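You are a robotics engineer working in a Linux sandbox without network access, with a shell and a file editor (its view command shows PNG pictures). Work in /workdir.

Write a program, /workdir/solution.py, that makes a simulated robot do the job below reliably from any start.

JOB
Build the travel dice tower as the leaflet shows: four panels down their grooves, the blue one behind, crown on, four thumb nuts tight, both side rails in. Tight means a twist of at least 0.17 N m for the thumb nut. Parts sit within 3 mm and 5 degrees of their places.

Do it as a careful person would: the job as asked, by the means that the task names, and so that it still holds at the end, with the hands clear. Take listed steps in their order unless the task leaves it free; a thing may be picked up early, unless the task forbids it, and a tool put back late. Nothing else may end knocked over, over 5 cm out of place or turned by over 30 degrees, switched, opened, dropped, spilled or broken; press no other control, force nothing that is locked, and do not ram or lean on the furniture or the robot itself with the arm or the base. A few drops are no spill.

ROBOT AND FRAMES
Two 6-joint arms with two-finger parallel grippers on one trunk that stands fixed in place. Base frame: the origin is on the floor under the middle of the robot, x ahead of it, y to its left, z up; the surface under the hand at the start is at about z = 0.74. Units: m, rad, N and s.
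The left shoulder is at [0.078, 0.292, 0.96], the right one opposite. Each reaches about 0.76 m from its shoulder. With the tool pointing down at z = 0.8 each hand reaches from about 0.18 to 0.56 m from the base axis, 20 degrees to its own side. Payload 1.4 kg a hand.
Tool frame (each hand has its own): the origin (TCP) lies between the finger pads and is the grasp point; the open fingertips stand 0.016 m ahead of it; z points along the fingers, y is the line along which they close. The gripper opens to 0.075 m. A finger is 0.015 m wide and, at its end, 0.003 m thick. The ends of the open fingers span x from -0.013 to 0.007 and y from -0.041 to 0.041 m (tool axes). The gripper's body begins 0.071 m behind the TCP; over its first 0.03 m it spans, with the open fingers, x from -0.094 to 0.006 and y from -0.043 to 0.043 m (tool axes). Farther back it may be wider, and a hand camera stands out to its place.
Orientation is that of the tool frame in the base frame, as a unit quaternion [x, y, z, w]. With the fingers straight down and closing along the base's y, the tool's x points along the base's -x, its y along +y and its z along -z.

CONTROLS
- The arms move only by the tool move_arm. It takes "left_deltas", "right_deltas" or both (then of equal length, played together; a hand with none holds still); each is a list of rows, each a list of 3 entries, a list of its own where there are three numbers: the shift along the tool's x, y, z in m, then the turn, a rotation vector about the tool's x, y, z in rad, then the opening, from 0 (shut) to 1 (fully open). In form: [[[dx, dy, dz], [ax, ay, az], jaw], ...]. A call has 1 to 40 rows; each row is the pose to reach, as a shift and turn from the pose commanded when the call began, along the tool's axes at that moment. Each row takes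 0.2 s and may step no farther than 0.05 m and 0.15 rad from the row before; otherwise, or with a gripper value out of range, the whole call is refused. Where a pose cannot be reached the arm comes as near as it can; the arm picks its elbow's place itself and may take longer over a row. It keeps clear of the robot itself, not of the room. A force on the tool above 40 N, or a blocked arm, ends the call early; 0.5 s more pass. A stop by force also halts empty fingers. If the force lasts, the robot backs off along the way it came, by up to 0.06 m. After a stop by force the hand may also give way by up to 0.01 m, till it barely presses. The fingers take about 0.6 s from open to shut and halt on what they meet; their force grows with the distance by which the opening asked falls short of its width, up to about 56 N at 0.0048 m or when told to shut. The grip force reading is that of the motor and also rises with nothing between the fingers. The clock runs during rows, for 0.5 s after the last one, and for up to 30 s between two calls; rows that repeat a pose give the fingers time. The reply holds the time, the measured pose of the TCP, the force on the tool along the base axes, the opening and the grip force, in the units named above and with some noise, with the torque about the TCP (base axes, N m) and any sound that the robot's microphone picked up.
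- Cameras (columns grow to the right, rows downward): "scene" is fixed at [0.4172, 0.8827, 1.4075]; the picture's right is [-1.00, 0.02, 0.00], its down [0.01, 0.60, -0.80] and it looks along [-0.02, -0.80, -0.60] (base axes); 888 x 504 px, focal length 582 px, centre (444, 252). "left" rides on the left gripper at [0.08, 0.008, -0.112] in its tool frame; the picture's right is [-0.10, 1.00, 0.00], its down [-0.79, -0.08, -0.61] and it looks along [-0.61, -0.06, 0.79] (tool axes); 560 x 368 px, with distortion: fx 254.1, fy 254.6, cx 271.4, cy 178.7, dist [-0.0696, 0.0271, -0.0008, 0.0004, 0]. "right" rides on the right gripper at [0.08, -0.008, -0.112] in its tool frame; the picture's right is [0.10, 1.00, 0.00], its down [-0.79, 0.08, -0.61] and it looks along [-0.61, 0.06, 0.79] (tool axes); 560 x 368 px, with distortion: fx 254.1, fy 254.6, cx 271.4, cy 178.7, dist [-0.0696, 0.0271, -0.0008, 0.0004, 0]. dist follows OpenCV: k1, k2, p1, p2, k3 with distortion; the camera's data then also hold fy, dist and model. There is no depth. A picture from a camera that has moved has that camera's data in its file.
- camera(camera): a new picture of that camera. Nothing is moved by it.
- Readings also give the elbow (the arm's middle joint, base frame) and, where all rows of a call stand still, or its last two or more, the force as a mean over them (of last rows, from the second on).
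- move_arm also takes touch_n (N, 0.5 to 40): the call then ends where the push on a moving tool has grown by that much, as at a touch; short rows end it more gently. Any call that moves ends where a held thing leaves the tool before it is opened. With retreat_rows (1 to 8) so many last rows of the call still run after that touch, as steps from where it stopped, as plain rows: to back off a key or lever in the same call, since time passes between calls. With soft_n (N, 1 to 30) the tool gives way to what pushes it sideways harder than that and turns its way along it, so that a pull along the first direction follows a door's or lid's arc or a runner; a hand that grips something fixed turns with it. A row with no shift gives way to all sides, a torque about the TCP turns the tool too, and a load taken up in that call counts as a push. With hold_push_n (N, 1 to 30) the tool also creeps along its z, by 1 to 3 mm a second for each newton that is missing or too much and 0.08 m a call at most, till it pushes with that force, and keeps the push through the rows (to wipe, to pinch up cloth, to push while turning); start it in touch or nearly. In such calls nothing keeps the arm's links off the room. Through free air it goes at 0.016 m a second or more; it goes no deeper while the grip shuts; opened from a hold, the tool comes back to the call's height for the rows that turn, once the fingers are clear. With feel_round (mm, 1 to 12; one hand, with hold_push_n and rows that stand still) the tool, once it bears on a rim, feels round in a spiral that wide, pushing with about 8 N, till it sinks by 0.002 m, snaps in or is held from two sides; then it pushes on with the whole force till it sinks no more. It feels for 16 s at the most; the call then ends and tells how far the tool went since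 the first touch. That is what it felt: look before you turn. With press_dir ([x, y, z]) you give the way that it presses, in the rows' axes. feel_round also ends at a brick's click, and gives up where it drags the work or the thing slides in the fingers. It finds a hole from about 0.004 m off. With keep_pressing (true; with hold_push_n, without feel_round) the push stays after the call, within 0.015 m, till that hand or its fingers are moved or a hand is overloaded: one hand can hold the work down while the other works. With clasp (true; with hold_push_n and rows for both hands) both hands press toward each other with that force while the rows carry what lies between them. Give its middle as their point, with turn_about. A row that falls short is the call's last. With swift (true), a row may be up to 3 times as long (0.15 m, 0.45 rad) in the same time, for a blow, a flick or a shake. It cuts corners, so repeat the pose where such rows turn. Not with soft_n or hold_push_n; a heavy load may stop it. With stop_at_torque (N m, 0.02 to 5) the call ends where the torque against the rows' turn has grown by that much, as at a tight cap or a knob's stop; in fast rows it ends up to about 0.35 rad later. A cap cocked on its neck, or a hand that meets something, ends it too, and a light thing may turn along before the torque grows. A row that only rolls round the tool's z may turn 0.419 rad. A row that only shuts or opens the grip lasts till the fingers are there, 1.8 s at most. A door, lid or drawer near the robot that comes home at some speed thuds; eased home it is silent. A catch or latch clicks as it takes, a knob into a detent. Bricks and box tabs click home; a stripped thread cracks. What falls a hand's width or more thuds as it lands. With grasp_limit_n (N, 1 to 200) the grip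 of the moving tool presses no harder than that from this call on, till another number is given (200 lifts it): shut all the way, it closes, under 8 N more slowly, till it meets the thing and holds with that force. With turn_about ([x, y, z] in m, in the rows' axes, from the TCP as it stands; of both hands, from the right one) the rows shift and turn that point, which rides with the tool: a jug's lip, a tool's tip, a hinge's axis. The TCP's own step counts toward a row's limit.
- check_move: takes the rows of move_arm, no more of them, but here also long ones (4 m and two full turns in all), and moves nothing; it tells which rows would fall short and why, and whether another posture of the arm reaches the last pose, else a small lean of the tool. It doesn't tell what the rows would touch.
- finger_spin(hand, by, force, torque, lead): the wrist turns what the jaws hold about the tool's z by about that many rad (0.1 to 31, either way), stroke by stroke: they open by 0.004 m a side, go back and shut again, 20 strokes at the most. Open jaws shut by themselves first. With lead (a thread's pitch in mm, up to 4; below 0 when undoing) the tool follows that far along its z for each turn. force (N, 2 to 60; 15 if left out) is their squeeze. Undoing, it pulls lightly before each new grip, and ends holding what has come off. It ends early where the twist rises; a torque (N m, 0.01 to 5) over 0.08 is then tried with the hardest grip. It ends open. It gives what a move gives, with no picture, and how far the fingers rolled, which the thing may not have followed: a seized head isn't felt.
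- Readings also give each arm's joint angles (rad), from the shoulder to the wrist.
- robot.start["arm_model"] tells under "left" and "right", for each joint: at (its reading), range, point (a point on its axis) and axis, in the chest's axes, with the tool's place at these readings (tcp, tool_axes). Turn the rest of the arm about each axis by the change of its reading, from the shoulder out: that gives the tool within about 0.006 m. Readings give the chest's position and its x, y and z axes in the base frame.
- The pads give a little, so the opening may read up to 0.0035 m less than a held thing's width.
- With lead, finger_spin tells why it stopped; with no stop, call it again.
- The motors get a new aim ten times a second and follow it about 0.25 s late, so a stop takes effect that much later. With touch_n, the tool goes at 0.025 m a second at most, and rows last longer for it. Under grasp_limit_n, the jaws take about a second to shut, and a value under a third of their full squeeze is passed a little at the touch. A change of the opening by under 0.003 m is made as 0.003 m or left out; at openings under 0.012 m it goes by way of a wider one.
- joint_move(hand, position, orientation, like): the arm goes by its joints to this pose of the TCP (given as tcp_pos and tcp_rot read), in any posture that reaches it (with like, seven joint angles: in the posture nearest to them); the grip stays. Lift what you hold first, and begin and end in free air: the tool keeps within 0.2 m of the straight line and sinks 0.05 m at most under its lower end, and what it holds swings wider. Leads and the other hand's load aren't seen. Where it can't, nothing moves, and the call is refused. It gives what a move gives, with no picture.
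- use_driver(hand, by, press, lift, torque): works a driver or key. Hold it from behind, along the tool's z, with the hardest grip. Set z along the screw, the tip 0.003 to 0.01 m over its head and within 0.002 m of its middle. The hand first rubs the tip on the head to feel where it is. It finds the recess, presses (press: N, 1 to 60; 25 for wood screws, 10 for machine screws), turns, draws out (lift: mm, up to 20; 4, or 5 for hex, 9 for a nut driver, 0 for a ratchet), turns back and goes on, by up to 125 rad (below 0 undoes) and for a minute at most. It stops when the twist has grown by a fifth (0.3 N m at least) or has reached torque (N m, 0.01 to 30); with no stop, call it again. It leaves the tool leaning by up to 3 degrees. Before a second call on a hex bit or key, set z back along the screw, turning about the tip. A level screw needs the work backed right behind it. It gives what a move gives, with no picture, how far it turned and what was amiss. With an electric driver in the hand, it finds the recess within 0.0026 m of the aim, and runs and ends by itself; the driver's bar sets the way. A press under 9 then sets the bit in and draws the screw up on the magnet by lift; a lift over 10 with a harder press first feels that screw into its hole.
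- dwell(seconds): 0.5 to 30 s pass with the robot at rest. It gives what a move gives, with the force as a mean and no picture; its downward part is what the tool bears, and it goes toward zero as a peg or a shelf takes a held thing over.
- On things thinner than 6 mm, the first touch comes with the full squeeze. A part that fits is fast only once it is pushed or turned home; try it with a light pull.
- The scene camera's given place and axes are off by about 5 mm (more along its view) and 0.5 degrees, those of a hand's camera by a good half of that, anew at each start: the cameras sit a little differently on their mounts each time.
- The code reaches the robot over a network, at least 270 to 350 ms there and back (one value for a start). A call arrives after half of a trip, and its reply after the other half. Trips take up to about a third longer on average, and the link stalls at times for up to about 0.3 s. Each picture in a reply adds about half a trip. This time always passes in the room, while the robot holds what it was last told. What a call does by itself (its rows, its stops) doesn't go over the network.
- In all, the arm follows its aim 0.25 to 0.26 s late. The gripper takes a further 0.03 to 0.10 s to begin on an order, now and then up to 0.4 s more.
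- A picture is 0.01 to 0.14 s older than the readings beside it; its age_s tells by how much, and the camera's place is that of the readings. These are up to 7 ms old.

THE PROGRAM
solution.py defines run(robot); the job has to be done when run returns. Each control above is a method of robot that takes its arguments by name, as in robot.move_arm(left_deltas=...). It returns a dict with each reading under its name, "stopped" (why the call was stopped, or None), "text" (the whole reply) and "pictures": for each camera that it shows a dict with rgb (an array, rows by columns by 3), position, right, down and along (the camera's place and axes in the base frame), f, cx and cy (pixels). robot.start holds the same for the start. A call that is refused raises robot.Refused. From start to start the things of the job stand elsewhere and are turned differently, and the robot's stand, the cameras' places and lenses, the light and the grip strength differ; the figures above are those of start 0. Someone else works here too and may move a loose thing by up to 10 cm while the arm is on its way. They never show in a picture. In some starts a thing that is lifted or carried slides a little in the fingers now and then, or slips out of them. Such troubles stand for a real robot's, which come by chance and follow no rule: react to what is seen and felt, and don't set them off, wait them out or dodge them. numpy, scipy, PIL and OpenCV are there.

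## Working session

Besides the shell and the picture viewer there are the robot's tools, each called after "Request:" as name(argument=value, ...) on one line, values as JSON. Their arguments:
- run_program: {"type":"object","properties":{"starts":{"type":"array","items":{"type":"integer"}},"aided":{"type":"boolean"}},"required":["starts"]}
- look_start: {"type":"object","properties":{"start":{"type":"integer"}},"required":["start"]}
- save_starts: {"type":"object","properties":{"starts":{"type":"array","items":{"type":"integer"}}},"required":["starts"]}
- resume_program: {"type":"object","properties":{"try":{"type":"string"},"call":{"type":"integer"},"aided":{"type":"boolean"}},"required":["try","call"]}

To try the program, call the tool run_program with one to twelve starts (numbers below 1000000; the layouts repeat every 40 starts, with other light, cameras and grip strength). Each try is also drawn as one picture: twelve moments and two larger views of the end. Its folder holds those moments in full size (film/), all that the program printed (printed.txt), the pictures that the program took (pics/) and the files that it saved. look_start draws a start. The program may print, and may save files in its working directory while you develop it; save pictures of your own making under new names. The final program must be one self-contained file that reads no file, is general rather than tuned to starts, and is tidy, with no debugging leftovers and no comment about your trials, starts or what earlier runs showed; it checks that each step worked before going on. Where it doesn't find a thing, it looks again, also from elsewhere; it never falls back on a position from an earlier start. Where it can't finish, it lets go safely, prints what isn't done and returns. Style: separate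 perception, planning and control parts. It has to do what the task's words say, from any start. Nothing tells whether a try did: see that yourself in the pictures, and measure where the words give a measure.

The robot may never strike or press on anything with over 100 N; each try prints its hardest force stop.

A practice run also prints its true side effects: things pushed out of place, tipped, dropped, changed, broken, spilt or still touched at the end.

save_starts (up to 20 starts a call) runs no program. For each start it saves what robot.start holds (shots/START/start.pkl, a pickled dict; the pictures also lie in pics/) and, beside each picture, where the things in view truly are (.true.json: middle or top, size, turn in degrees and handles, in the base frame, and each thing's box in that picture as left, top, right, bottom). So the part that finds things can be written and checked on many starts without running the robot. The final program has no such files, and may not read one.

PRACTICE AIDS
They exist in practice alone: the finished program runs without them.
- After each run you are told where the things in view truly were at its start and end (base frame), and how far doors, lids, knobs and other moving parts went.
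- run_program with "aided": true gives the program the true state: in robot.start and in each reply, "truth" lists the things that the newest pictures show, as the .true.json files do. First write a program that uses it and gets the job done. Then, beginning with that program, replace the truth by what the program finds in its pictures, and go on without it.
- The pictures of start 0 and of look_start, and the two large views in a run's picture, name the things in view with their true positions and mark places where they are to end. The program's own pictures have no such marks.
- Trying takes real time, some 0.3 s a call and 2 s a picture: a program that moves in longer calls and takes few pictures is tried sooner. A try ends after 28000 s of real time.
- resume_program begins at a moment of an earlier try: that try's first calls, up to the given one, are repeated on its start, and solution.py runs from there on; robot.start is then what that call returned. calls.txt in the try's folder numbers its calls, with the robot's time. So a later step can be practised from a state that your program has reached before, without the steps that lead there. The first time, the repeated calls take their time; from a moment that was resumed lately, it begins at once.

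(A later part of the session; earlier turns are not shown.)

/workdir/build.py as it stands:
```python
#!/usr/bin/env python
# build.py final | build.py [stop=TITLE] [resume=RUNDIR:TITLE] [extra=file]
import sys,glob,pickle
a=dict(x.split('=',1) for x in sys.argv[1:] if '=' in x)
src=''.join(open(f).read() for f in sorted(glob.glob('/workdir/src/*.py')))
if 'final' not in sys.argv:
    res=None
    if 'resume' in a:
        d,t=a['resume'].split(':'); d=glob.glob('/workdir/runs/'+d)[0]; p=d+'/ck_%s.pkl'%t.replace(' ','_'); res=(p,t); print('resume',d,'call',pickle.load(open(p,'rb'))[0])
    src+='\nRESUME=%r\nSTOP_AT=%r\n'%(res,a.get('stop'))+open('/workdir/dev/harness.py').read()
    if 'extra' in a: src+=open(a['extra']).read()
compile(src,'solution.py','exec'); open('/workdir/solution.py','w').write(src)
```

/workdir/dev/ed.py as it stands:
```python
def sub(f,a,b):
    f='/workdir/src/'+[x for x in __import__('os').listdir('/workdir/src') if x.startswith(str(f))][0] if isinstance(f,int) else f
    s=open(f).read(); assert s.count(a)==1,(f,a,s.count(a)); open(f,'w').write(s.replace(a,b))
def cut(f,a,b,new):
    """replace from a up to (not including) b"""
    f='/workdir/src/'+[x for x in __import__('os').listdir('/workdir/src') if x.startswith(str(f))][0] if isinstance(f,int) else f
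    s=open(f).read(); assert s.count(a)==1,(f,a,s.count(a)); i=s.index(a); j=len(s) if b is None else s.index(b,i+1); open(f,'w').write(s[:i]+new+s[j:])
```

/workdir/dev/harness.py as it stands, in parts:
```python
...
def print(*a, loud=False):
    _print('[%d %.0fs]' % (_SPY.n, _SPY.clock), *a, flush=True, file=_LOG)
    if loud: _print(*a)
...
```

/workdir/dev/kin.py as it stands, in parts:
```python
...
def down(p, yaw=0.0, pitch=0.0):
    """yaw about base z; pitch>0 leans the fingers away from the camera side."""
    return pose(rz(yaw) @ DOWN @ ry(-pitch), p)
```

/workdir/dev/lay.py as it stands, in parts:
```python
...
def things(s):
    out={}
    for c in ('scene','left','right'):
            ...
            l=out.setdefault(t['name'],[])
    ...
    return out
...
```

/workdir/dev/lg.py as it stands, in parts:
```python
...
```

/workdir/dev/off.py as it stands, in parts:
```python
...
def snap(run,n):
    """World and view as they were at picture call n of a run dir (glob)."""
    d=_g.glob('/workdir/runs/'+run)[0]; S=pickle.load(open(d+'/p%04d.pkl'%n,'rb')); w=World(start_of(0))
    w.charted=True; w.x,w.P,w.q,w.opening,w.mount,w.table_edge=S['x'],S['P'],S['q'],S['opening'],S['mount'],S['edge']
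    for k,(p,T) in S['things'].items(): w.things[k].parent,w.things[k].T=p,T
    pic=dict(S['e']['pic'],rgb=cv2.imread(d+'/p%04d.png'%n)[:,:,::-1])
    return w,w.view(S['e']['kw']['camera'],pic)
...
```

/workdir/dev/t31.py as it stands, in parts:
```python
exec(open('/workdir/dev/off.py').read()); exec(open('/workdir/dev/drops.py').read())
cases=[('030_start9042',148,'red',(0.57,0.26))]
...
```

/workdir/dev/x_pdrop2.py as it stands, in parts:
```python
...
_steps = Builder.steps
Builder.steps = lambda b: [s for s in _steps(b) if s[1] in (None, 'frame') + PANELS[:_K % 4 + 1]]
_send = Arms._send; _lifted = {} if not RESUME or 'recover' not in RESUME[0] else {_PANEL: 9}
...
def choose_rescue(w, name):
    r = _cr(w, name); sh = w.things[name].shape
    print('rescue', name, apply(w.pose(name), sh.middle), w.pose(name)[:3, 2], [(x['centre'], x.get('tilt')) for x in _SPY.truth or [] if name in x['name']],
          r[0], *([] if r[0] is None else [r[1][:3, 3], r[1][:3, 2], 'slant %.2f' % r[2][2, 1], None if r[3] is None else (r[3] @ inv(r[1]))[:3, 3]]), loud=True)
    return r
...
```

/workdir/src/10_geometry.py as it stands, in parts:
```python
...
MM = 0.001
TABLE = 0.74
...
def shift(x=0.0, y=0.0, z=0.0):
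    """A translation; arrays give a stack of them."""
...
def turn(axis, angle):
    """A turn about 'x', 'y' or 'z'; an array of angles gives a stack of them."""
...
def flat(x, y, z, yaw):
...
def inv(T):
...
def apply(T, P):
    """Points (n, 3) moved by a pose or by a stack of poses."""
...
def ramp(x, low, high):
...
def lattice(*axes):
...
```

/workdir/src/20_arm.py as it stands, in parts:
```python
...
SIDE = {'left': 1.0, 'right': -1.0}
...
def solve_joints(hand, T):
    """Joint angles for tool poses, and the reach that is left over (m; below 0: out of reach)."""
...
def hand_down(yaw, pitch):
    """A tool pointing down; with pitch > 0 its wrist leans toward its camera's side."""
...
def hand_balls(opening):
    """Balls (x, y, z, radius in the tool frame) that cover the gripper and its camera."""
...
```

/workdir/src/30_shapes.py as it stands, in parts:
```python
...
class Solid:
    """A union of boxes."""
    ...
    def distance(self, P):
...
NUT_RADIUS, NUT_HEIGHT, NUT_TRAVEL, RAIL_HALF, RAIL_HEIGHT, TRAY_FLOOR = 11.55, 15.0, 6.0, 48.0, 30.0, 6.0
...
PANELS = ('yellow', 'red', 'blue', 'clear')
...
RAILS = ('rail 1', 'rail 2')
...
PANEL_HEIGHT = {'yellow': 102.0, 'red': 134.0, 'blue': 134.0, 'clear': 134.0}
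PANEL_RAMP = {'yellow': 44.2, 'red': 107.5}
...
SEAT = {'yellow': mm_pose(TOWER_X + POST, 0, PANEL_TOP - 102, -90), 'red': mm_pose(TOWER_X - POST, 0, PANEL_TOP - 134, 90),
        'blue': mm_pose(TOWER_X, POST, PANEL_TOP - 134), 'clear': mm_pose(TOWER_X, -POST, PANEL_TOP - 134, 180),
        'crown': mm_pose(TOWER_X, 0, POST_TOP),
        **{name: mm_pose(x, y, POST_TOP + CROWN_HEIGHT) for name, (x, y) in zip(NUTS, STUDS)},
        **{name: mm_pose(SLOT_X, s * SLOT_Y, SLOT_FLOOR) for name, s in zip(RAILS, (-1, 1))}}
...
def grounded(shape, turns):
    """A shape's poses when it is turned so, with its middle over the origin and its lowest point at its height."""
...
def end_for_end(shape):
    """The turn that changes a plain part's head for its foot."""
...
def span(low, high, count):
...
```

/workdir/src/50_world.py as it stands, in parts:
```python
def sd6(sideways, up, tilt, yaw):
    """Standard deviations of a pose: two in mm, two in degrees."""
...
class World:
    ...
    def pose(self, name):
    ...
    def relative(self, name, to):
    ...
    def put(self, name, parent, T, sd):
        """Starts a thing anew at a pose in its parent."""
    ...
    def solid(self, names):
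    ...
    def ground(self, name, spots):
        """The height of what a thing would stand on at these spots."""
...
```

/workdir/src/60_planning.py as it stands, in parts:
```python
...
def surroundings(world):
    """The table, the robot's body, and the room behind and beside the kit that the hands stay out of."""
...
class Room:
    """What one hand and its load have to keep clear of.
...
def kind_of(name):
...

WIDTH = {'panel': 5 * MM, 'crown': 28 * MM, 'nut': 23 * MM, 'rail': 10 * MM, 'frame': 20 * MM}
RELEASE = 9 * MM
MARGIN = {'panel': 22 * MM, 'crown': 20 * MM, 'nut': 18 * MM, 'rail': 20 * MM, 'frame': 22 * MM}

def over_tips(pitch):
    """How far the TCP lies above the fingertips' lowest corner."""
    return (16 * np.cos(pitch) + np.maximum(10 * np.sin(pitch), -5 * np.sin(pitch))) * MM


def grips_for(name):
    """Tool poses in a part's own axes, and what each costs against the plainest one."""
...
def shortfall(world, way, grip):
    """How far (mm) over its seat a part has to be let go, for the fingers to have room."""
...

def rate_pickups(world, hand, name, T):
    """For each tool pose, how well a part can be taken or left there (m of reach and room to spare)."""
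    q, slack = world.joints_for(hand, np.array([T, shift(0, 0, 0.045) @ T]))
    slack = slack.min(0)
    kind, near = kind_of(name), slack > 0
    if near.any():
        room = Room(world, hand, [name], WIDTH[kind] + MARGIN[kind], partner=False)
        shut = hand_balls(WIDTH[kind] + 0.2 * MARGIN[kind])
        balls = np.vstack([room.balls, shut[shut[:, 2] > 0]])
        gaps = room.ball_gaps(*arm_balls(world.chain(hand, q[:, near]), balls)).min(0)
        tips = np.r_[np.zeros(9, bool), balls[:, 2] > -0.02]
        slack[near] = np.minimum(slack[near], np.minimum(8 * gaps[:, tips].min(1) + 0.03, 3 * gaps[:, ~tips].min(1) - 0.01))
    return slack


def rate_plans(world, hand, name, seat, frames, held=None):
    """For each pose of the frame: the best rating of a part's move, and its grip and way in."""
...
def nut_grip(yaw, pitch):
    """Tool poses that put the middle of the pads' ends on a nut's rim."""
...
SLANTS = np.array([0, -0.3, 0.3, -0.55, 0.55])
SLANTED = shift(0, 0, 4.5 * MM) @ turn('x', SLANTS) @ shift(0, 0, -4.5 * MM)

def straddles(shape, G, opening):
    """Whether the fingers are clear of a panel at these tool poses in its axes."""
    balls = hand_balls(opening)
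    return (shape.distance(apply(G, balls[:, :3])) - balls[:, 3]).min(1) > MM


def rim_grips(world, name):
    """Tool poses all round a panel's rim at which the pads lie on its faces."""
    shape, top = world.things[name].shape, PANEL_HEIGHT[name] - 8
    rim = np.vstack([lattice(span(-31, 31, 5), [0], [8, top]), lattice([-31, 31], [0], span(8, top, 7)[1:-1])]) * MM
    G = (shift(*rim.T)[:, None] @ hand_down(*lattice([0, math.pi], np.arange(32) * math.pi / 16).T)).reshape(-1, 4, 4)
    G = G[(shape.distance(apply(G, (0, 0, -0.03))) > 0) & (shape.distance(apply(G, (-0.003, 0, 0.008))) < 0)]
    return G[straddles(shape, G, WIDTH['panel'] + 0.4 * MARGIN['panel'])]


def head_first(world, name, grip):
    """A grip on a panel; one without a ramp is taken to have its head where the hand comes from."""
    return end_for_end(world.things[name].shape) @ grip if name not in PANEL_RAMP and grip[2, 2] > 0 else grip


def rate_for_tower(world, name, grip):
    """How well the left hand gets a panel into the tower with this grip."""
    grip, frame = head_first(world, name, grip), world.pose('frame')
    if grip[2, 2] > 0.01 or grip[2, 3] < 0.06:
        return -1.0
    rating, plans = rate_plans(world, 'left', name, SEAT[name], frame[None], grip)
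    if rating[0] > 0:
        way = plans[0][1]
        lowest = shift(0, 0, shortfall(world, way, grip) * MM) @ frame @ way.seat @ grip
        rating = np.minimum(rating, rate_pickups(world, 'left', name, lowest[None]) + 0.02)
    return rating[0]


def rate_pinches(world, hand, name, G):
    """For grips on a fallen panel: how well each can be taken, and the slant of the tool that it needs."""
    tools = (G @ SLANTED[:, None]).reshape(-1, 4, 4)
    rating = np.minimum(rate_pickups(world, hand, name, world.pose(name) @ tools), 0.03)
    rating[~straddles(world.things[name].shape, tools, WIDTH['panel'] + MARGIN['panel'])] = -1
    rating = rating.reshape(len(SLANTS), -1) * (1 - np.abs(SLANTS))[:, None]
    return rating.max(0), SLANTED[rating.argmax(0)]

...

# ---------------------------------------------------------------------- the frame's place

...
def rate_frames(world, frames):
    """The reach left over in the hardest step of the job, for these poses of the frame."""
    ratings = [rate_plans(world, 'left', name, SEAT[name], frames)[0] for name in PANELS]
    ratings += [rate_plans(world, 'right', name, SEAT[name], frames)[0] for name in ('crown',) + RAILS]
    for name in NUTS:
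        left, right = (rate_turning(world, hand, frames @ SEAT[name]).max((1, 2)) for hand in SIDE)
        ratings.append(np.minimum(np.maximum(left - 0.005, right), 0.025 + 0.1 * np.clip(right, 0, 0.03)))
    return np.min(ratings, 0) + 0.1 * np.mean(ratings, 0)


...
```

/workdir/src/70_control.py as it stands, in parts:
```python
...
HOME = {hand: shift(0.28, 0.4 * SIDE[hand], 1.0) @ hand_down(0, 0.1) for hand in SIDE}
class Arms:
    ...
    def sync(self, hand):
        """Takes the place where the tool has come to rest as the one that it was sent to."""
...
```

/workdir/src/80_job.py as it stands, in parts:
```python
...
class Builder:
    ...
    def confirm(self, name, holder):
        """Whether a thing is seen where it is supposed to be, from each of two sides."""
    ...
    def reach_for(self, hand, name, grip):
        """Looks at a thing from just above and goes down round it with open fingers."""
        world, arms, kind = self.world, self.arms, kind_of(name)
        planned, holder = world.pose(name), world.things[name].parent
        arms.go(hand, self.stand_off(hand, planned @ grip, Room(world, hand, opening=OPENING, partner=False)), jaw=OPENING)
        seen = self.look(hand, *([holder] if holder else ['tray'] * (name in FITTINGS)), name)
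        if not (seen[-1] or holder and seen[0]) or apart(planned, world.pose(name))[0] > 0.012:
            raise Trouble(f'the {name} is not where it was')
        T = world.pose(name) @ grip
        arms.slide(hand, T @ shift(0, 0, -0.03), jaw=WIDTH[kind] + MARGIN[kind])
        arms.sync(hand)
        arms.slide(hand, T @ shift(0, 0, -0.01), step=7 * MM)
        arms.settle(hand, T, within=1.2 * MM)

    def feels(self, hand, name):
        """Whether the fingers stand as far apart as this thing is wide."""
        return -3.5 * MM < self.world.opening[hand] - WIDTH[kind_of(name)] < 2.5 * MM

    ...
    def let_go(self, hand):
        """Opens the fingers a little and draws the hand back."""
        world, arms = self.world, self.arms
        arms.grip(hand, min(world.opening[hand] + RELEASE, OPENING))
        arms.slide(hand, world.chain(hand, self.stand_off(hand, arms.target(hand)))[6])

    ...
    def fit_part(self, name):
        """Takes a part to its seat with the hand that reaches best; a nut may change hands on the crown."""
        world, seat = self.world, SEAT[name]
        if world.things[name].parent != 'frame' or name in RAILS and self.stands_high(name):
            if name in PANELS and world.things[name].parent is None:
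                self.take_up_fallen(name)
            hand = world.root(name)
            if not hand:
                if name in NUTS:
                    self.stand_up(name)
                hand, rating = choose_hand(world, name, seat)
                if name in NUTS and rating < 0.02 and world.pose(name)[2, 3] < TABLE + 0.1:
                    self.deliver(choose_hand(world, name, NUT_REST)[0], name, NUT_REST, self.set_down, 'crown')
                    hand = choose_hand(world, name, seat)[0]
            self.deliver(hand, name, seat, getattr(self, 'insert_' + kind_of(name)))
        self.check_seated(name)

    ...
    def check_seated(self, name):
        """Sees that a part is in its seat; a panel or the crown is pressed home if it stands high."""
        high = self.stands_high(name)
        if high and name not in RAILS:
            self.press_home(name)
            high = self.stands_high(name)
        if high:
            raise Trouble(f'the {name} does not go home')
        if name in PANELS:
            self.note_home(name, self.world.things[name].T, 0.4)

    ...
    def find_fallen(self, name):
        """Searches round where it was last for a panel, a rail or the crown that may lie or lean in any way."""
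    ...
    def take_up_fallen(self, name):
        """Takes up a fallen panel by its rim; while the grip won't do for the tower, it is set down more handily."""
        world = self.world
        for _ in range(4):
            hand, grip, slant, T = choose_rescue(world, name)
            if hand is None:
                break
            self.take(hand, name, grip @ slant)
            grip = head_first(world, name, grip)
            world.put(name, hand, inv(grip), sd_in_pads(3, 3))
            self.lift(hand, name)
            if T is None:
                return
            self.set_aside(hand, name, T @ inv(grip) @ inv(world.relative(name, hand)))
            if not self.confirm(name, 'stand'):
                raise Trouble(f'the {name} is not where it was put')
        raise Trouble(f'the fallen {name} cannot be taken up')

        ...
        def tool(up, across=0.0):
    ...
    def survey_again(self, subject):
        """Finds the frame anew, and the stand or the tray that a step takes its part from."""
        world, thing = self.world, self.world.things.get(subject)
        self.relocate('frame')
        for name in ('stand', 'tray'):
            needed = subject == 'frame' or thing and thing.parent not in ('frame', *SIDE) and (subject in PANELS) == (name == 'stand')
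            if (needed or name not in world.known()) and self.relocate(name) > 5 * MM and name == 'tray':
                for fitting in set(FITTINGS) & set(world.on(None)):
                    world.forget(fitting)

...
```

```bash
cd /workdir && cat > /tmp/e1.py <<'EOF'
from dev.ed import *
sub(60, '''def over_tips(pitch):''', '''def width_of(name, grip):
    """How far apart the pads stand on a thing; a rail may also be held crosswise."""
    return RAIL_HEIGHT * MM if name in RAILS and abs(grip[2, 1]) > 0.7 else WIDTH[kind_of(name)]


def over_tips(pitch):''')
sub(60, '''def rate_pickups(world, hand, name, T):''', '''def rate_pickups(world, hand, name, T, width=None):''')
sub(60, '''    kind, near = kind_of(name), slack > 0
    if near.any():
        room = Room(world, hand, [name], WIDTH[kind] + MARGIN[kind], partner=False)
        shut = hand_balls(WIDTH[kind] + 0.2 * MARGIN[kind])''', '''    width, margin, near = width or WIDTH[kind_of(name)], MARGIN[kind_of(name)], slack > 0
    if near.any():
        room = Room(world, hand, [name], width + margin, partner=False)
        shut = hand_balls(width + 0.2 * margin)''')
cut(60, 'def straddles(shape, G, opening):', '# ---------------------------------------------------------------------- the frame\'s place', '''def straddles(shape, G, opening):
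    """Whether the fingers are clear of a part at these tool poses in its axes."""
    balls = hand_balls(opening)
    return (shape.distance(apply(G, balls[:, :3])) - balls[:, 3]).min(1) > MM


def face_grips(world, name):
    """Tool poses at which the pads lie on the faces of a fallen panel, all round its rim, or of a rail."""
    shape = world.things[name].shape
    if name in RAILS:
        return np.concatenate([grips_for(name)[0], end_for_end(shape) @ grips_for(name)[0]])
    top = PANEL_HEIGHT[name] - 8
    rim = np.vstack([lattice(span(-31, 31, 5), [0], [8, top]), lattice([-31, 31], [0], span(8, top, 7)[1:-1])]) * MM
    G = (shift(*rim.T)[:, None] @ hand_down(*lattice([0, math.pi], np.arange(32) * math.pi / 16).T)).reshape(-1, 4, 4)
    G = G[(shape.distance(apply(G, (0, 0, -0.03))) > 0) & (shape.distance(apply(G, (-0.003, 0, 0.008))) < 0)]
    return G[straddles(shape, G, WIDTH['panel'] + 0.4 * MARGIN['panel'])]


def cross_grips(world, name):
    """Tool poses at which the pads lie on the edges of a rail that is on its side."""
    lying = grounded(world.things[name].shape, turn('x', np.array([math.pi / 2]) * np.sign(world.pose(name)[2, 1])))[0]
    x, yaw, pitch = lattice([-0.032, -0.02, 0.02, 0.032], [0, math.pi], np.arange(-0.9, 1.15, 0.1)).T
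    return inv(lying) @ shift(x, 0, -2 * MM) @ nut_grip(yaw, pitch)


def head_first(world, name, grip):
    """A grip on a fallen part; one without a ramp is taken to have its head where the hand comes from."""
    return end_for_end(world.things[name].shape) @ grip if name not in PANEL_RAMP and grip[2, 2] > 0 else grip


def rate_for_tower(world, hand, name, grip):
    """How well a hand gets a panel or a rail into its seat with this grip."""
    grip, frame = head_first(world, name, grip), world.pose('frame')
    if grip[2, 2] > 0.01 or name in PANELS and grip[2, 3] < 0.06:
        return -1.0
    rating, plans = rate_plans(world, hand, name, SEAT[name], frame[None], grip)
    if rating[0] > 0:
        way = plans[0][1]
        lowest = shift(0, 0, shortfall(world, way, grip) * MM) @ frame @ way.seat @ grip
        rating = np.minimum(rating, rate_pickups(world, hand, name, lowest[None]) + 0.02)
    return rating[0]


def rate_pinches(world, hand, name, G):
    """For grips on a fallen part: how well each can be taken, and the slant of the tool that it needs."""
    tools, width = (G @ SLANTED[:, None]).reshape(-1, 4, 4), width_of(name, G[0])
    rating = np.minimum(rate_pickups(world, hand, name, world.pose(name) @ tools, width), 0.03)
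    rating[~straddles(world.things[name].shape, tools, width + MARGIN[kind_of(name)])] = -1
    rating = rating.reshape(len(SLANTS), -1) * (1 - np.abs(SLANTS))[:, None]
    return rating.max(0), SLANTED[rating.argmax(0)]


def places_to_stand(world, name, count=80):
    """Poses in the open in which a part stays up: a rail on its end, a panel on a long edge or on foot and ramp."""
    shape, rng, side = world.things[name].shape, world.rng, SIDE[fitter_of(name)]
    others, frame = Solid(world.solid(set(world.things) - {name}).boxes + surroundings(world).boxes), world.solid(['frame'])
    turns = [turn('y', s * math.pi / 2) @ turn('z', s * 0.133 * (name in PANEL_RAMP)) for s in (-1, 1)]
    if name in PANEL_RAMP:
        turns += [turn('x', math.atan2(PANEL_RAMP[name] - 24.7, 47))] * 2
    places, rests, store = [], grounded(shape, np.array(turns)), world.pose(store_of(name))
    for _ in range(30 * count):
        x, y = store[:2, 3] + rng.uniform((-0.15, -0.35), (0.2, 0.2)) * (1, side)
        T = flat(x, y, 0, rng.uniform(0, 2 * math.pi)) @ rng.choice(rests)
        P = apply(T, shape.points[::5])
        levels = world.ground(name, P[P[:, 2] < 4 * MM])
        if (levels.min() == levels.max() < TABLE + 0.03 and P[:, 0].min() > world.table_edge + 0.03
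                and others.distance(P + (0, 0, levels[0] + 0.02)).min() > 0.015
                and frame.distance(P + (0, 0, levels[0])).min() > 0.015):
            places.append(shift(0, 0, levels[0] + MM) @ T)
        if len(places) == count:
            break
    return places


def choose_rescue(world, name):
    """For a fallen part: a hand, a grip and its slant; and, unless that does for the tower, where to set it down."""
    G, fitter, options = face_grips(world, name), fitter_of(name), []
    takes = cross_grips(world, name) if name in RAILS and abs(world.pose(name)[2, 1]) > 0.7 else G
    fit = np.array([rate_for_tower(world, fitter, name, grip) for grip in G])
    pinches = {hand: rate_pinches(world, hand, name, takes) for hand in SIDE}
    if takes is G:
        direct = np.minimum(pinches[fitter][0], fit) * (1 + 30 * world.whim * world.rng.random(len(G)))
        if direct.max() > 4 * MM:
            return fitter, G[direct.argmax()], pinches[fitter][1][direct.argmax()], None
    for T in places_to_stand(world, name):
        onward = np.minimum(rate_pickups(world, fitter, name, T @ G[fit > 0]), fit[fit > 0]).max(initial=-1)
        for hand, (rating, slants) in pinches.items():
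            usable = np.flatnonzero(rating > 0)
            spare = np.minimum(rate_pickups(world, hand, name, T @ takes[usable], width_of(name, takes[0])), rating[usable])
            if spare.max(initial=0) > 2 * MM:
                g = usable[spare.argmax()]
                options.append((2 * spare.max() + onward + (onward > 4 * MM), hand, takes[g], slants[g], T @ takes[g]))
    return max(options, key=lambda option: option[0], default=(0, None, None, None, None))[1:]


''')
sub(60, '''WIDTH = {'panel': 5 * MM''', '''def store_of(name):
    return 'stand' if name in PANELS else 'tray'


def fitter_of(name):
    """The hand on the side of a part's store."""
    return 'left' if name in PANELS else 'right'


WIDTH = {'panel': 5 * MM''')
sub(60, '''    ratings = [rate_plans(world, 'left', name, SEAT[name], frames)[0] for name in PANELS]
    ratings += [rate_plans(world, 'right', name, SEAT[name], frames)[0] for name in ('crown',) + RAILS]
''', '''    ratings = [rate_plans(world, fitter_of(name), name, SEAT[name], frames)[0] for name in PANELS + ('crown',) + RAILS]
''')
sub(80, '''jaw=WIDTH[kind] + MARGIN[kind])
        arms.sync(hand)''', '''jaw=width_of(name, grip) + MARGIN[kind_of(name)])
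        arms.sync(hand)''')
sub(80, '''        world, arms, kind = self.world, self.arms, kind_of(name)
        planned''', '''        world, arms = self.world, self.arms
        planned''')
sub(80, '''self.world.opening[hand] - WIDTH[kind_of(name)] < 2.5 * MM''', '''self.world.opening[hand] - width_of(name, self.world.relative(hand, name)) < 2.5 * MM''')
sub(80, '''            if name in PANELS and world.things[name].parent is None:
                self.take_up_fallen(name)''', '''            if world.things[name].parent is None and (name in PANELS or name in RAILS and world.pose(name)[2, 2] < 0.97):
                self.take_up_fallen(name)''')
sub(80, '''"""Takes up a fallen panel by its rim; while''', '''"""Takes up a fallen panel or rail; while''')
sub(80, '''self.confirm(name, 'stand'):''', '''self.confirm(name, store_of(name)):''')
sub(80, '''(subject in PANELS) == (name == 'stand')''', '''store_of(subject) == name''')
EOF
python /tmp/e1.py && cat dev/ed.py && python dev/lg.py 031_start69 0 9999 | tail -40 | cut -c1-200; ls runs/031_start69/p*.png | tail -3
```

```text
def sub(f,a,b):
    f='/workdir/src/'+[x for x in __import__('os').listdir('/workdir/src') if x.startswith(str(f))][0] if isinstance(f,int) else f
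    s=open(f).read(); assert s.count(a)==1,(f,a,s.count(a)); open(f,'w').write(s.replace(a,b))
def cut(f,a,b,new):
    """replace from a up to (not including) b"""
    f='/workdir/src/'+[x for x in __import__('os').listdir('/workdir/src') if x.startswith(str(f))][0] if isinstance(f,int) else f
    s=open(f).read(); assert s.count(a)==1,(f,a,s.count(a)); i=s.index(a); j=len(s) if b is None else s.index(b,i+1); open(f,'w').write(s[:i]+new+s[j:])
629 scan rail 1 0.58 0.57 0.52 0.51 0.48 0.42 0.41 0.35
631 scan rail 1 0.59
633 scan rail 1 0.70 0.66 0.50 0.49 0.46
635 scan rail 1 0.47 0.38
637 scan rail 1 0.75 0.75 0.72 0.66 0.56 0.35
639 scan rail 1 0.58 0.55 0.51 0.49 0.49 0.47 0.43 0.34
641 scan rail 1 0.46 0.32
643 scan rail 1 0.73 0.65 0.62 0.56
645 scan rail 1 0.54 0.53 0.51 0.46 0.42 0.41 0.34
647 scan rail 1 0.54 0.46
649 scan rail 1 0.86 0.48 0.46 0.43
651 scan rail 1 0.47 0.43 0.40 0.38 0.37
653 scan rail 1 0.82 0.78 0.74 0.67 0.54 0.47 0.32
655 scan rail 1 0.71 0.68 0.61 0.49 0.35 0.34
657 scan rail 1 0.68 0.54
659 scan rail 1 0.73 0.62
659 scan rail 1 0.65
659 scan rail 1 0.65
659 scan rail 1 0.66 0.34
659 scan rail 1 0.88 0.70
659 scan rail 1 0.85 0.74
659 scan rail 1 0.89 0.88
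659 scan rail 1 0.89 0.85
659 scan rail 1 0.90 0.75
659 scan rail 1 0.90 0.72
659 see l rail 1 True (0.90 n96 c1.0 s0) moved 0.0 0.0
661 see l rail 1 True (0.94 n158 c1.0 s4) moved 0.7 2.8
663 see l rail 1 True (0.78 n183 c1.0 s7) moved 0.8 1.8
663 fit the rail 1: the rail 1 is out of reach  TRUE 
671 see l rail 1 True (0.74 n163 c1.0 s2) moved 0.1 0.3
671 fit the rail 1: the rail 1 is out of reach  TRUE 
678 see l rail 1 True (0.76 n156 c1.0 s1) moved 0.1 0.3
678 fit the rail 1: the rail 1 is out of reach  TRUE 
684 see l rail 1 True (0.78 n121 c1.0 s3) moved 0.1 0.3
684 fit the rail 1: the rail 1 is out of reach  TRUE 
689 see l rail 1 True (0.81 n111 c1.0 s4) moved 0.1 0.3
689 fit the rail 1: the rail 1 is out of reach  TRUE 
694 see l rail 1 True (0.86 n189 c1.0 s6) moved 0.2 0.7
694 fit the rail 1: the rail 1 is out of reach  TRUE 
694 NOT DONE fit the rail 1
runs/031_start69/p0691.png
runs/031_start69/p0692.png
runs/031_start69/p0694.png
```

```bash
cd /workdir && cat > dev/t32.py <<'EOF'
exec(open('/workdir/dev/off.py').read())
def show(w,name,tag):
    t=time.time(); r=choose_rescue(w,name); sh=w.things[name].shape
    s='%s %s %s %.0fs'%(tag,apply(w.pose(name),sh.middle),r[0],time.time()-t)
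    if r[0] and r[3] is not None:
        T=r[3]@inv(r[1]); tool=w.pose(name)@r[1]
        s+=' take z %s slant %.2f leave z %s at %s'%(tool[:3,2],r[2][2,1],r[3][:3,2],T[:3,3])
        w.put(name,None,T,sd6(1,1,1,1)); r=choose_rescue(w,name)
        s+=' -> %s %s'%(r[0],r[0] and (r[3] is None,(w.pose(name)@r[1])[:3,2],r[1][:3,3]))
    print(s,flush=True)
if sys.argv[1]=='0':
    w,v=snap('031_start69',694); show(w,'rail 1','69')
for run in [('031_start53','031_start58','031_start62'),('031_start63','031_start72','031_start77')][int(sys.argv[1])]:
    n=int(sorted(_g.glob('/workdir/runs/'+run+'/p*.pkl'))[-1][-8:-4])
    for k in range(3):
        w,v=snap(run,n); rng=np.random.default_rng(k+n)
        for h in SIDE: w.q[h]=solve_joints(h,HOME[h])[0]
        c=w.pose('tray')[:2,3]+rng.uniform(-0.07,0.07,2); sh=w.things['rail 2'].shape
        w.put('rail 2',None,flat(*c,TABLE+0.006,rng.uniform(0,6.3))@grounded(sh,turn('x',np.array([math.pi/2*rng.choice([-1,1])])))[0],sd6(1,1,1,1))
        show(w,'rail 2',run[-2:])
EOF
(python dev/t32.py 0 > /tmp/a.txt 2>&1 &  python dev/t32.py 1 > /tmp/b.txt 2>&1; wait); cat /tmp/a.txt /tmp/b.txt
```

```text
69 [0.24  0.005 0.762] right 5s take z [ 0.051  0.716 -0.697] slant -0.30 leave z [-0.283  0.636 -0.717] at [0.481 0.07  0.789] -> right (False, array([ 0.699,  0.311, -0.644]), array([-0.03 ,  0.   ,  0.026]))
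53 [ 0.514 -0.219  0.751] right 5s take z [ 0.356 -0.159 -0.921] slant 0.00 leave z [-0.02   0.921 -0.389] at [ 0.494 -0.189  0.795] -> right (True, array([ 0.921,  0.02 , -0.389]), array([-0.02 ,  0.   ,  0.028]))
53 [ 0.444 -0.171  0.751] right 5s take z [-0.033  0.564 -0.825] slant 0.00 leave z [ 0.822  0.076 -0.565] at [ 0.434 -0.22   0.795] -> right (True, array([-0.064,  0.694, -0.717]), array([-0.01 ,  0.   ,  0.029]))
53 [ 0.512 -0.222  0.751] right 5s take z [ 0.36   0.149 -0.921] slant 0.00 leave z [ 0.503 -0.772 -0.389] at [ 0.502 -0.212  0.795] -> right (True, array([ 0.772,  0.503, -0.389]), array([-0.02 ,  0.   ,  0.028]))
58 [ 0.453 -0.322  0.751] right 5s take z [ 0.21   0.524 -0.825] slant 0.00 leave z [ 0.66  -0.496 -0.565] at [ 0.442 -0.392  0.795] -> right (True, array([ 0.418,  0.557, -0.717]), array([0.01 , 0.   , 0.001]))
58 [ 0.447 -0.346  0.751] right 5s take z [-0.07   0.474 -0.878] slant 0.00 leave z [ 0.825 -0.299 -0.479] at [ 0.399 -0.25   0.795] -> right (True, array([ 0.238,  0.655, -0.717]), array([-0.02 ,  0.   ,  0.029]))
58 [ 0.375 -0.389  0.751] right 5s take z [-0.395 -0.271 -0.878] slant 0.00 leave z [ 0.753 -0.451 -0.479] at [ 0.37  -0.332  0.795] -> right (True, array([ 0.451,  0.753, -0.479]), array([0.03, 0.  , 0.  ]))
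62 [ 0.37  -0.289  0.751] right 5s take z [-0.389 -0.022 -0.921] slant 0.00 leave z [ 0.887  0.248 -0.389] at [ 0.421 -0.157  0.795] -> right (True, array([-0.188,  0.671, -0.717]), array([-0.01 ,  0.   ,  0.029]))
62 [ 0.353 -0.174  0.751] right 5s take z [-0.31  -0.235 -0.921] slant 0.00 leave z [ 0.92  -0.037 -0.389] at [ 0.436 -0.158  0.795] -> right (True, array([ 0.028,  0.696, -0.717]), array([0.02 , 0.   , 0.001]))
62 [ 0.446 -0.187  0.751] right 5s take z [ 0.707  0.121 -0.697] slant 0.00 leave z [-0.635  0.286 -0.717] at [ 0.256 -0.149  0.789] -> right (True, array([ 0.286,  0.635, -0.717]), array([-0.01 ,  0.   ,  0.001]))
63 [ 0.438 -0.373  0.751] right 5s take z [ 0.321  0.22  -0.921] slant 0.00 leave z [ 0.503 -0.772 -0.389] at [ 0.454 -0.302  0.795] -> right (True, array([ 0.735,  0.479, -0.479]), array([-0.01 ,  0.   ,  0.027]))
63 [ 0.44  -0.361  0.751] right 5s take z [ 0.644  0.001 -0.765] slant 0.00 leave z [-0.017  0.765 -0.644] at [ 0.446 -0.279  0.795] -> right (True, array([ 0.877,  0.019, -0.479]), array([-0.01 ,  0.   ,  0.027]))
63 [ 0.428 -0.293  0.751] right 6s take z [-0.146  0.545 -0.825] slant 0.00 leave z [ 0.675 -0.475 -0.565] at [ 0.477 -0.437  0.795] -> right (True, array([ 0.475,  0.675, -0.565]), array([0.03, 0.  , 0.  ]))
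72 [ 0.508 -0.217  0.751] right 5s take z [ 0.043  0.563 -0.825] slant 0.00 leave z [ 0.65   0.509 -0.565] at [ 0.468 -0.248  0.795] -> right (True, array([ 0.541, -0.691, -0.479]), array([-0.03,  0.  ,  0.03]))
72 [ 0.535 -0.308  0.751] right 5s take z [ 0.406  0.254 -0.878] slant 0.00 leave z [ 0.144 -0.866 -0.479] at [ 0.426 -0.314  0.795] -> right (True, array([ 0.866,  0.144, -0.479]), array([0.01 , 0.   , 0.003]))
72 [ 0.485 -0.269  0.751] right 5s take z [ 0.477  0.053 -0.878] slant 0.00 leave z [-0.019  0.877 -0.479] at [ 0.496 -0.221  0.795] -> right (True, array([ 0.877,  0.019, -0.479]), array([-0.01 ,  0.   ,  0.027]))
77 [ 0.411 -0.246  0.751] right 6s take z [-0.246  0.508 -0.825] slant 0.00 leave z [ 0.66  -0.496 -0.565] at [ 0.43  -0.348  0.795] -> right (True, array([ 0.418,  0.557, -0.717]), array([0.01 , 0.   , 0.001]))
77 [ 0.333 -0.316  0.751] right 5s take z [-0.343 -0.449 -0.825] slant 0.00 leave z [ 0.66  -0.496 -0.565] at [ 0.43  -0.348  0.795] -> right (True, array([ 0.418,  0.557, -0.717]), array([0.01 , 0.   , 0.001]))
77 [ 0.427 -0.248  0.751] right 6s take z [-0.03   0.564 -0.825] slant 0.00 leave z [ 0.776 -0.281 -0.565] at [ 0.387 -0.207  0.795] -> right (True, array([ 0.238,  0.655, -0.717]), array([-0.02 ,  0.   ,  0.029]))
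```

```bash
cd /workdir && cat > /tmp/e2.py <<'EOF'
from dev.ed import *
sub(80, '''        if name in PANELS:
            return self.find_fallen(name)''', '''        if name in PANELS or name in RAILS and thing.taken_from:
            return self.find_fallen(name)''')
EOF
python /tmp/e2.py
sed -e "s/^_PANEL = .*/_PANEL = RAILS[_K % 2]; _ROW = (0, 3, 6, 10)[_K \/\/ 2 % 4]/" -e "s/(None, 'frame') + PANELS\[:_K % 4 + 1\]/(None, 'frame', _PANEL)/" -e "s/if name in x\['name'\]/if 'rail' in x['name']/" dev/x_pdrop2.py > dev/x_rdrop.py; head -8 dev/x_rdrop.py; python build.py extra=dev/x_rdrop.py
```

```text
# ---- dev: drop one panel and let the program recover
import re as _re
_S = int(_re.search(r'start(\d+)', _os.getcwd())[1])
_K = _S // 1000 % 100            # 1000*k + layout: which panel, and in which row
_PANEL = RAILS[_K % 2]; _ROW = (0, 3, 6, 10)[_K // 2 % 4]
_steps = Builder.steps
Builder.steps = lambda b: [s for s in _steps(b) if s[1] in (None, 'frame', _PANEL)]
```

Request:
run_program(starts=[16005,19022,20030,23038], aided=true)

```text
start 16005: the program ran to its end; ended at 266 s after 100 calls; force stops 0; side effects: none; picture: runs/032_start16005/film.png
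truly, at the start (base frame, m): tower frame middle [0.519, -0.028, 0.827], turned -162.0 degrees; short yellow panel middle [0.42, 0.303, 0.798], turned -96.0 degrees; clear panel middle [0.434, 0.185, 0.815], turned -96.0 degrees; blue panel middle [0.53, 0.293, 0.815], turned -96.0 degrees; tall red panel middle [0.493, 0.18, 0.814], turned -96.0 degrees; square crown middle [0.515, -0.28, 0.752], turned -84.0 degrees; side rail middle [0.436, -0.404, 0.761], turned -84.0 degrees; side rail middle [0.423, -0.279, 0.761], turned -84.0 degrees; thumb nut middle [0.576, -0.364, 0.753], turned 155.0 degrees; thumb nut middle [0.571, -0.43, 0.753], turned -84.0 degrees; thumb nut middle [0.507, -0.38, 0.753], turned -84.0 degrees; thumb nut middle [0.513, -0.436, 0.753], turned -84.0 degrees; panel stand middle [0.469, 0.24, 0.753], turned -96.0 degrees; fittings tray middle [0.499, -0.334, 0.746], turned -84.0 degrees
truly, at the end (base frame, m): tower frame middle [0.361, -0.021, 0.827], turned -90.0 degrees; short yellow panel middle [0.42, 0.303, 0.798], turned -96.0 degrees; clear panel middle [0.434, 0.185, 0.815], turned -96.0 degrees; blue panel middle [0.53, 0.293, 0.815], turned -96.0 degrees; tall red panel middle [0.493, 0.18, 0.814], turned -96.0 degrees; square crown middle [0.515, -0.28, 0.752], turned -84.0 degrees; side rail middle [0.436, -0.404, 0.761], turned -84.0 degrees; side rail middle [0.317, -0.074, 0.766], turned -90.0 degrees; thumb nut middle [0.576, -0.364, 0.753], turned 155.0 degrees; thumb nut middle [0.571, -0.43, 0.753], turned -84.0 degrees; thumb nut middle [0.507, -0.38, 0.753], turned -84.0 degrees; thumb nut middle [0.513, -0.436, 0.753], turned -84.0 degrees; fittings tray middle [0.499, -0.334, 0.746], turned -84.0 degrees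; panel stand middle [0.469, 0.24, 0.753], turned -96.0 degrees
fit the rail 1: dropped on purpose
ALL DONE

start 19022: the program ran to its end; ended at 259 s after 101 calls; force stops 0; side effects: none; picture: runs/032_start19022/film.png
truly, at the start (base frame, m): tower frame middle [0.343, 0.068, 0.827], turned -44.0 degrees; short yellow panel middle [0.332, 0.396, 0.798], turned -85.0 degrees; clear panel middle [0.367, 0.283, 0.815], turned -85.0 degrees; blue panel middle [0.442, 0.406, 0.815], turned -85.0 degrees; tall red panel middle [0.426, 0.288, 0.814], turned -85.0 degrees; square crown middle [0.418, -0.178, 0.752], turned -92.0 degrees; side rail middle [0.322, -0.289, 0.761], turned -92.0 degrees; side rail middle [0.327, -0.163, 0.761], turned -92.0 degrees; thumb nut middle [0.463, -0.263, 0.753], turned -1.0 degrees; thumb nut middle [0.451, -0.334, 0.753], turned -92.0 degrees; thumb nut middle [0.395, -0.276, 0.753], turned -92.0 degrees; thumb nut middle [0.393, -0.332, 0.753], turned -92.0 degrees; fittings tray middle [0.394, -0.229, 0.746], turned -92.0 degrees; panel stand middle [0.392, 0.343, 0.753], turned -85.0 degrees; travel tower leaflet middle [0.674, -0.171, 0.873], turned -102.0 degrees; red t-shirt middle [0.594, 0.626, 0.79], its own corners (two of the hem, then the upper outer ends) [[0.551, 0.528, 0.746], [0.569, 0.56, 0.745], [0.634, 0.53, 0.774], [0.619, 0.53, 0.748]], the middle of its top edge [0.616, 0.684, 0.823], 12% lying open
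truly, at the end (base frame, m): tower frame middle [0.285, 0.054, 0.827], turned -91.0 degrees; short yellow panel middle [0.332, 0.396, 0.798], turned -85.0 degrees; clear panel middle [0.367, 0.283, 0.815], turned -85.0 degrees; blue panel middle [0.442, 0.406, 0.815], turned -85.0 degrees; tall red panel middle [0.426, 0.288, 0.814], turned -85.0 degrees; square crown middle [0.418, -0.178, 0.752], turned -92.0 degrees; side rail middle [0.322, -0.289, 0.761], turned -92.0 degrees; side rail middle [0.329, 0.0, 0.766], turned -91.0 degrees; thumb nut middle [0.463, -0.263, 0.753], turned -1.0 degrees; thumb nut middle [0.451, -0.334, 0.753], turned -92.0 degrees; thumb nut middle [0.395, -0.276, 0.753], turned -92.0 degrees; thumb nut middle [0.393, -0.332, 0.753], turned -92.0 degrees; panel stand middle [0.392, 0.343, 0.753], turned -85.0 degrees; fittings tray middle [0.394, -0.229, 0.746], turned -92.0 degrees; red t-shirt middle [0.594, 0.626, 0.79], its own corners (two of the hem, then the upper outer ends) [[0.551, 0.528, 0.746], [0.569, 0.56, 0.745], [0.634, 0.53, 0.774], [0.619, 0.53, 0.748]], the middle of its top edge [0.616, 0.684, 0.823], 12% lying open
fit the rail 2: dropped on purpose
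ALL DONE

start 20030: the program ran to its end; ended at 330 s after 107 calls; force stops 0; side effects: none; picture: runs/032_start20030/film.png
truly, at the start (base frame, m): tower frame middle [0.331, 0.125, 0.827], turned -75.0 degrees; short yellow panel middle [0.318, 0.46, 0.798], turned -92.0 degrees; clear panel middle [0.338, 0.343, 0.815], turned -92.0 degrees; blue panel middle [0.428, 0.455, 0.815], turned -92.0 degrees; tall red panel middle [0.398, 0.341, 0.814], turned -92.0 degrees; square crown middle [0.429, -0.127, 0.752], turned -84.0 degrees; side rail middle [0.349, -0.25, 0.761], turned -84.0 degrees; side rail middle [0.337, -0.125, 0.761], turned -84.0 degrees; thumb nut middle [0.478, -0.222, 0.753], turned -84.0 degrees; thumb nut middle [0.483, -0.277, 0.753], turned -84.0 degrees; thumb nut middle [0.424, -0.215, 0.753], turned 9.0 degrees; thumb nut middle [0.426, -0.283, 0.753], turned -84.0 degrees; fittings tray middle [0.412, -0.181, 0.746], turned -84.0 degrees; panel stand middle [0.371, 0.4, 0.753], turned -92.0 degrees
truly, at the end (base frame, m): tower frame middle [0.333, 0.104, 0.827], turned -70.0 degrees; short yellow panel middle [0.318, 0.46, 0.798], turned -92.0 degrees; clear panel middle [0.338, 0.343, 0.815], turned -92.0 degrees; blue panel middle [0.428, 0.455, 0.815], turned -92.0 degrees; tall red panel middle [0.398, 0.341, 0.814], turned -92.0 degrees; square crown middle [0.429, -0.127, 0.752], turned -84.0 degrees; side rail middle [0.349, -0.25, 0.761], turned -84.0 degrees; side rail middle [0.336, -0.055, 0.78], turned -79.0 degrees; thumb nut middle [0.478, -0.222, 0.753], turned -84.0 degrees; thumb nut middle [0.483, -0.277, 0.753], turned -84.0 degrees; thumb nut middle [0.424, -0.215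, 0.753], turned 9.0 degrees; thumb nut middle [0.426, -0.283, 0.753], turned -84.0 degrees; panel stand middle [0.371, 0.4, 0.753], turned -92.0 degrees; fittings tray middle [0.412, -0.181, 0.746], turned -84.0 degrees
fit the rail 1: dropped on purpose
rescue rail 1 [0.3002 0.0324 0.7469] [-0.9196 -0.3439  0.1897] [([0.349, -0.25, 0.761], 0), ([0.336, -0.055, 0.78], 26)] None
fit the rail 1: the fallen rail 1 cannot be taken up
rescue rail 1 [0.3001 0.0323 0.7469] [-0.9204 -0.3415  0.1902] [([0.349, -0.25, 0.761], 0), ([0.336, -0.055, 0.78], 26)] None
fit the rail 1: the fallen rail 1 cannot be taken up
rescue rail 1 [0.3001 0.0324 0.7469] [-0.9203 -0.3416  0.1909] [([0.349, -0.25, 0.761], 0), ([0.336, -0.055, 0.78], 26)] None
fit the rail 1: the fallen rail 1 cannot be taken up
rescue rail 1 [0.3001 0.0324 0.7478] [-0.9297 -0.3422  0.1364] [([0.349, -0.25, 0.761], 0), ([0.336, -0.055, 0.78], 26)] None
fit the rail 1: the fallen rail 1 cannot be taken up
rescue rail 1 [0.3001 0.0324 0.7478] [-0.9298 -0.3418  0.1365] [([0.349, -0.25, 0.761], 0), ([0.336, -0.055, 0.78], 26)] None
fit the rail 1: the fallen rail 1 cannot be taken up
rescue rail 1 [0.3001 0.0325 0.7478] [-0.9292 -0.3434  0.1363] [([0.349, -0.25, 0.761], 0), ([0.336, -0.055, 0.78], 26)] None
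fit the rail 1: the fallen rail 1 cannot be taken up
NOT DONE fit the rail 1

start 23038: the program ran to its end; ended at 360 s after 134 calls; force stops 0; side effects: none; picture: runs/032_start23038/film.png
truly, at the start (base frame, m): tower frame middle [0.379, -0.023, 0.827], turned -66.0 degrees; short yellow panel middle [0.374, 0.31, 0.798], turned -91.0 degrees; clear panel middle [0.396, 0.193, 0.815], turned -91.0 degrees; blue panel middle [0.484, 0.307, 0.815], turned -91.0 degrees; tall red panel middle [0.456, 0.192, 0.814], turned -91.0 degrees; square crown middle [0.463, -0.278, 0.752], turned -93.0 degrees; side rail middle [0.364, -0.388, 0.761], turned -93.0 degrees; side rail middle [0.371, -0.262, 0.761], turned -93.0 degrees; thumb nut middle [0.509, -0.369, 0.753], turned -106.0 degrees; thumb nut middle [0.501, -0.441, 0.753], turned -63.0 degrees; thumb nut middle [0.446, -0.365, 0.753], turned 10.0 degrees; thumb nut middle [0.435, -0.432, 0.753], turned -93.0 degrees; fittings tray middle [0.438, -0.329, 0.746], turned -93.0 degrees; panel stand middle [0.428, 0.25, 0.753], turned -91.0 degrees; travel tower leaflet middle [0.72, -0.236, 0.873], turned -99.0 degrees
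truly, at the end (base frame, m): tower frame middle [0.327, -0.016, 0.827], turned -80.0 degrees; short yellow panel middle [0.374, 0.31, 0.798], turned -91.0 degrees; clear panel middle [0.396, 0.193, 0.815], turned -91.0 degrees; blue panel middle [0.484, 0.307, 0.815], turned -91.0 degrees; tall red panel middle [0.456, 0.192, 0.814], turned -91.0 degrees; square crown middle [0.463, -0.278, 0.752], turned -93.0 degrees; side rail middle [0.381, -0.059, 0.766], turned -80.0 degrees; side rail middle [0.371, -0.262, 0.761], turned -93.0 degrees; thumb nut middle [0.509, -0.369, 0.753], turned -106.0 degrees; thumb nut middle [0.501, -0.441, 0.753], turned -63.0 degrees; thumb nut middle [0.446, -0.365, 0.753], turned 10.0 degrees; thumb nut middle [0.435, -0.432, 0.753], turned -93.0 degrees; fittings tray middle [0.438, -0.329, 0.746], turned -93.0 degrees; panel stand middle [0.428, 0.25, 0.753], turned -91.0 degrees; red t-shirt middle [0.644, 0.526, 0.79], its own corners (two of the hem, then the upper outer ends) [[0.601, 0.428, 0.746], [0.619, 0.46, 0.745], [0.684, 0.43, 0.774], [0.669, 0.43, 0.748]], the middle of its top edge [0.666, 0.584, 0.823], 12% lying open
fit the rail 2: dropped on purpose
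rescue rail 2 [ 0.3492 -0.3553  0.7541] [-0.959  -0.2776  0.0565] [([0.352, -0.346, 0.755], 82), ([0.371, -0.262, 0.761], 0)] right [0.0352 0.0137 0.015 ] [-0.3894 -0.9211 -0.    ] slant 0.00 [ 0.3249 -0.5121  0.789 ]
rescue rail 2 [ 0.3253 -0.5279  0.7876] [-0.1805 -0.9836  0.0043] [([0.331, -0.519, 0.788], 90), ([0.371, -0.262, 0.761], 0)] right [0.01   0.     0.0003] [-0.6442  0.      0.7648] slant 0.00 None
ALL DONE
```

```bash
cd /workdir && python dev/lg.py 032_start20030 0 9999 noscan | tail -42 | head -24 | cut -c1-160; ls runs/032_start20030/p*.png | tail -16 | tr '\n' ' '
```

```text
0 ===== find the kit
27 ===== set the frame
33 gripped frame 0.01 [ 0.00 0.00 0.00 0.00 0.00 -0.00]
34 lift [ 0.00 -0.00 0.00 0.00 0.00 -0.00] [ 0.00 0.00 -0.00 -0.00 -0.00 -0.00] [-0.5, -0.1, -4.9]
35 TRUE MOVE tower frame [ 0.33 0.12 0.82 -0.07 0. ] -> [ 0.32 0.12 0.83 -0.07 0.00]
35 lift [ 0.00 -0.00 0.00 0.03 0.00 0.00] [-0.00 0.00 -0.01 -0.03 -0.00 -0.00] [-0.1, -0.4, -7.7]
36 TRUE MOVE tower frame [ 0.32 0.12 0.83 -0.07 0.00] -> [ 0.32 0.12 0.83 -0.07 0.00]
36 lift [-0.00 -0.00 -0.00 0.01 -0.00 -0.00] [ 0.00 0.00 -0.01 -0.04 -0.00 -0.00] [1.1, 0.9, -6.1]
37 lift [-0.00 -0.00 -0.00 0.00 -0.00 -0.00 ] [ 0.00 0.00 -0.01 -0.05 0.00 -0.00] [1.2, -0.3, -7.1]
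38 TRUE MOVE tower frame [ 0.32 0.12 0.83 -0.07 0.00] -> [ 0.33 0.10 0.83 -0.07 0. ]
38 carried [-0.00 0.00 0.01 0.00 0.00 0.00]
39 TRUE MOVE tower frame [ 0.33 0.10 0.83 -0.07 0. ] -> [ 0.33 0.10 0.83 -0.07 0.00]
40 TRUE MOVE tower frame [ 0.33 0.10 0.83 -0.07 0.00] -> [ 0.33 0.10 0.82 -0.07 0. ]
40 down [ 0.00 -0.00 0.00 -0.00 -0.00 0.00]
44 ===== fit the rail 1
46 see r rail 1 True (0.70 n107 c0.8 s33) moved 2.6 0.1
50 gripped rail 1 0.00 [ 0.00 -0. -0.00 -0.00 -0.00 0.00]
52 see r rail 1 True (0.54 n88 c0.5 s0) moved 0.5 0.2
55 fit the rail 1: dropped on purpose  TRUE 
64 see r rail 1 False (0.31 n175 c0.6 s57) moved 0.0 0.0
66 see r rail 1 False (0.22 n167 c0.5 s29) moved 0.0 0.0
68 see r rail 1 True (0.71 n65 c1.0 s0) moved 0.8 0.3
70 see l rail 1 True (0.70 n72 c1.0 s6) moved 7.6 6.6
72 see l rail 1 True (0.74 n34 c1.0 s18) moved 1.6 3.8
runs/032_start20030/p0072.png runs/032_start20030/p0075.png runs/032_start20030/p0077.png runs/032_start20030/p0079.png runs/032_start20030/p0082.png runs/032_start20030/p0083.png runs/032_start20030/p0085.png runs/032_start20030/p0088.png runs/032_start20030/p0089.png runs/032_start20030/p0091.png runs/032_start20030/p0094.png runs/032_start20030/p0095.png runs/032_start20030/p0097.png runs/032_start20030/p0100.png runs/032_start20030/p0102.png runs/032_start20030/p0104.png 
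```

```bash
cd /workdir && python show.py 032_start20030 68 70 72 102 cols=2 names="rail 1" sc=1 && echo ok
```

```text
Traceback (most recent call last):
  File "/workdir/show.py", line 10, in <module>
    ims.append(draw(v,[] if 'raw' in sys.argv else [m for k in names for m in marks(w,v,k)],int(a.get('sc',1)),crop))
                                                                              ~~~~~^^^^^^^
  File "<string>", line 17, in marks
  File "/workdir/src/50_world.py", line 191, in expect
    (camera, J_camera), (T, J) = self.camera(hand), self.locate(name)
                                                    ~~~~~~~~~~~^^^^^^
  File "/workdir/src/50_world.py", line 117, in locate
    T = T @ thing.T
        ~~^~~~~~~~~
ValueError: matmul: Input operand 1 does not have enough dimensions (has 0, gufunc core with signature (n?,k),(k,m?)->(n?,m?) requires 1)
```

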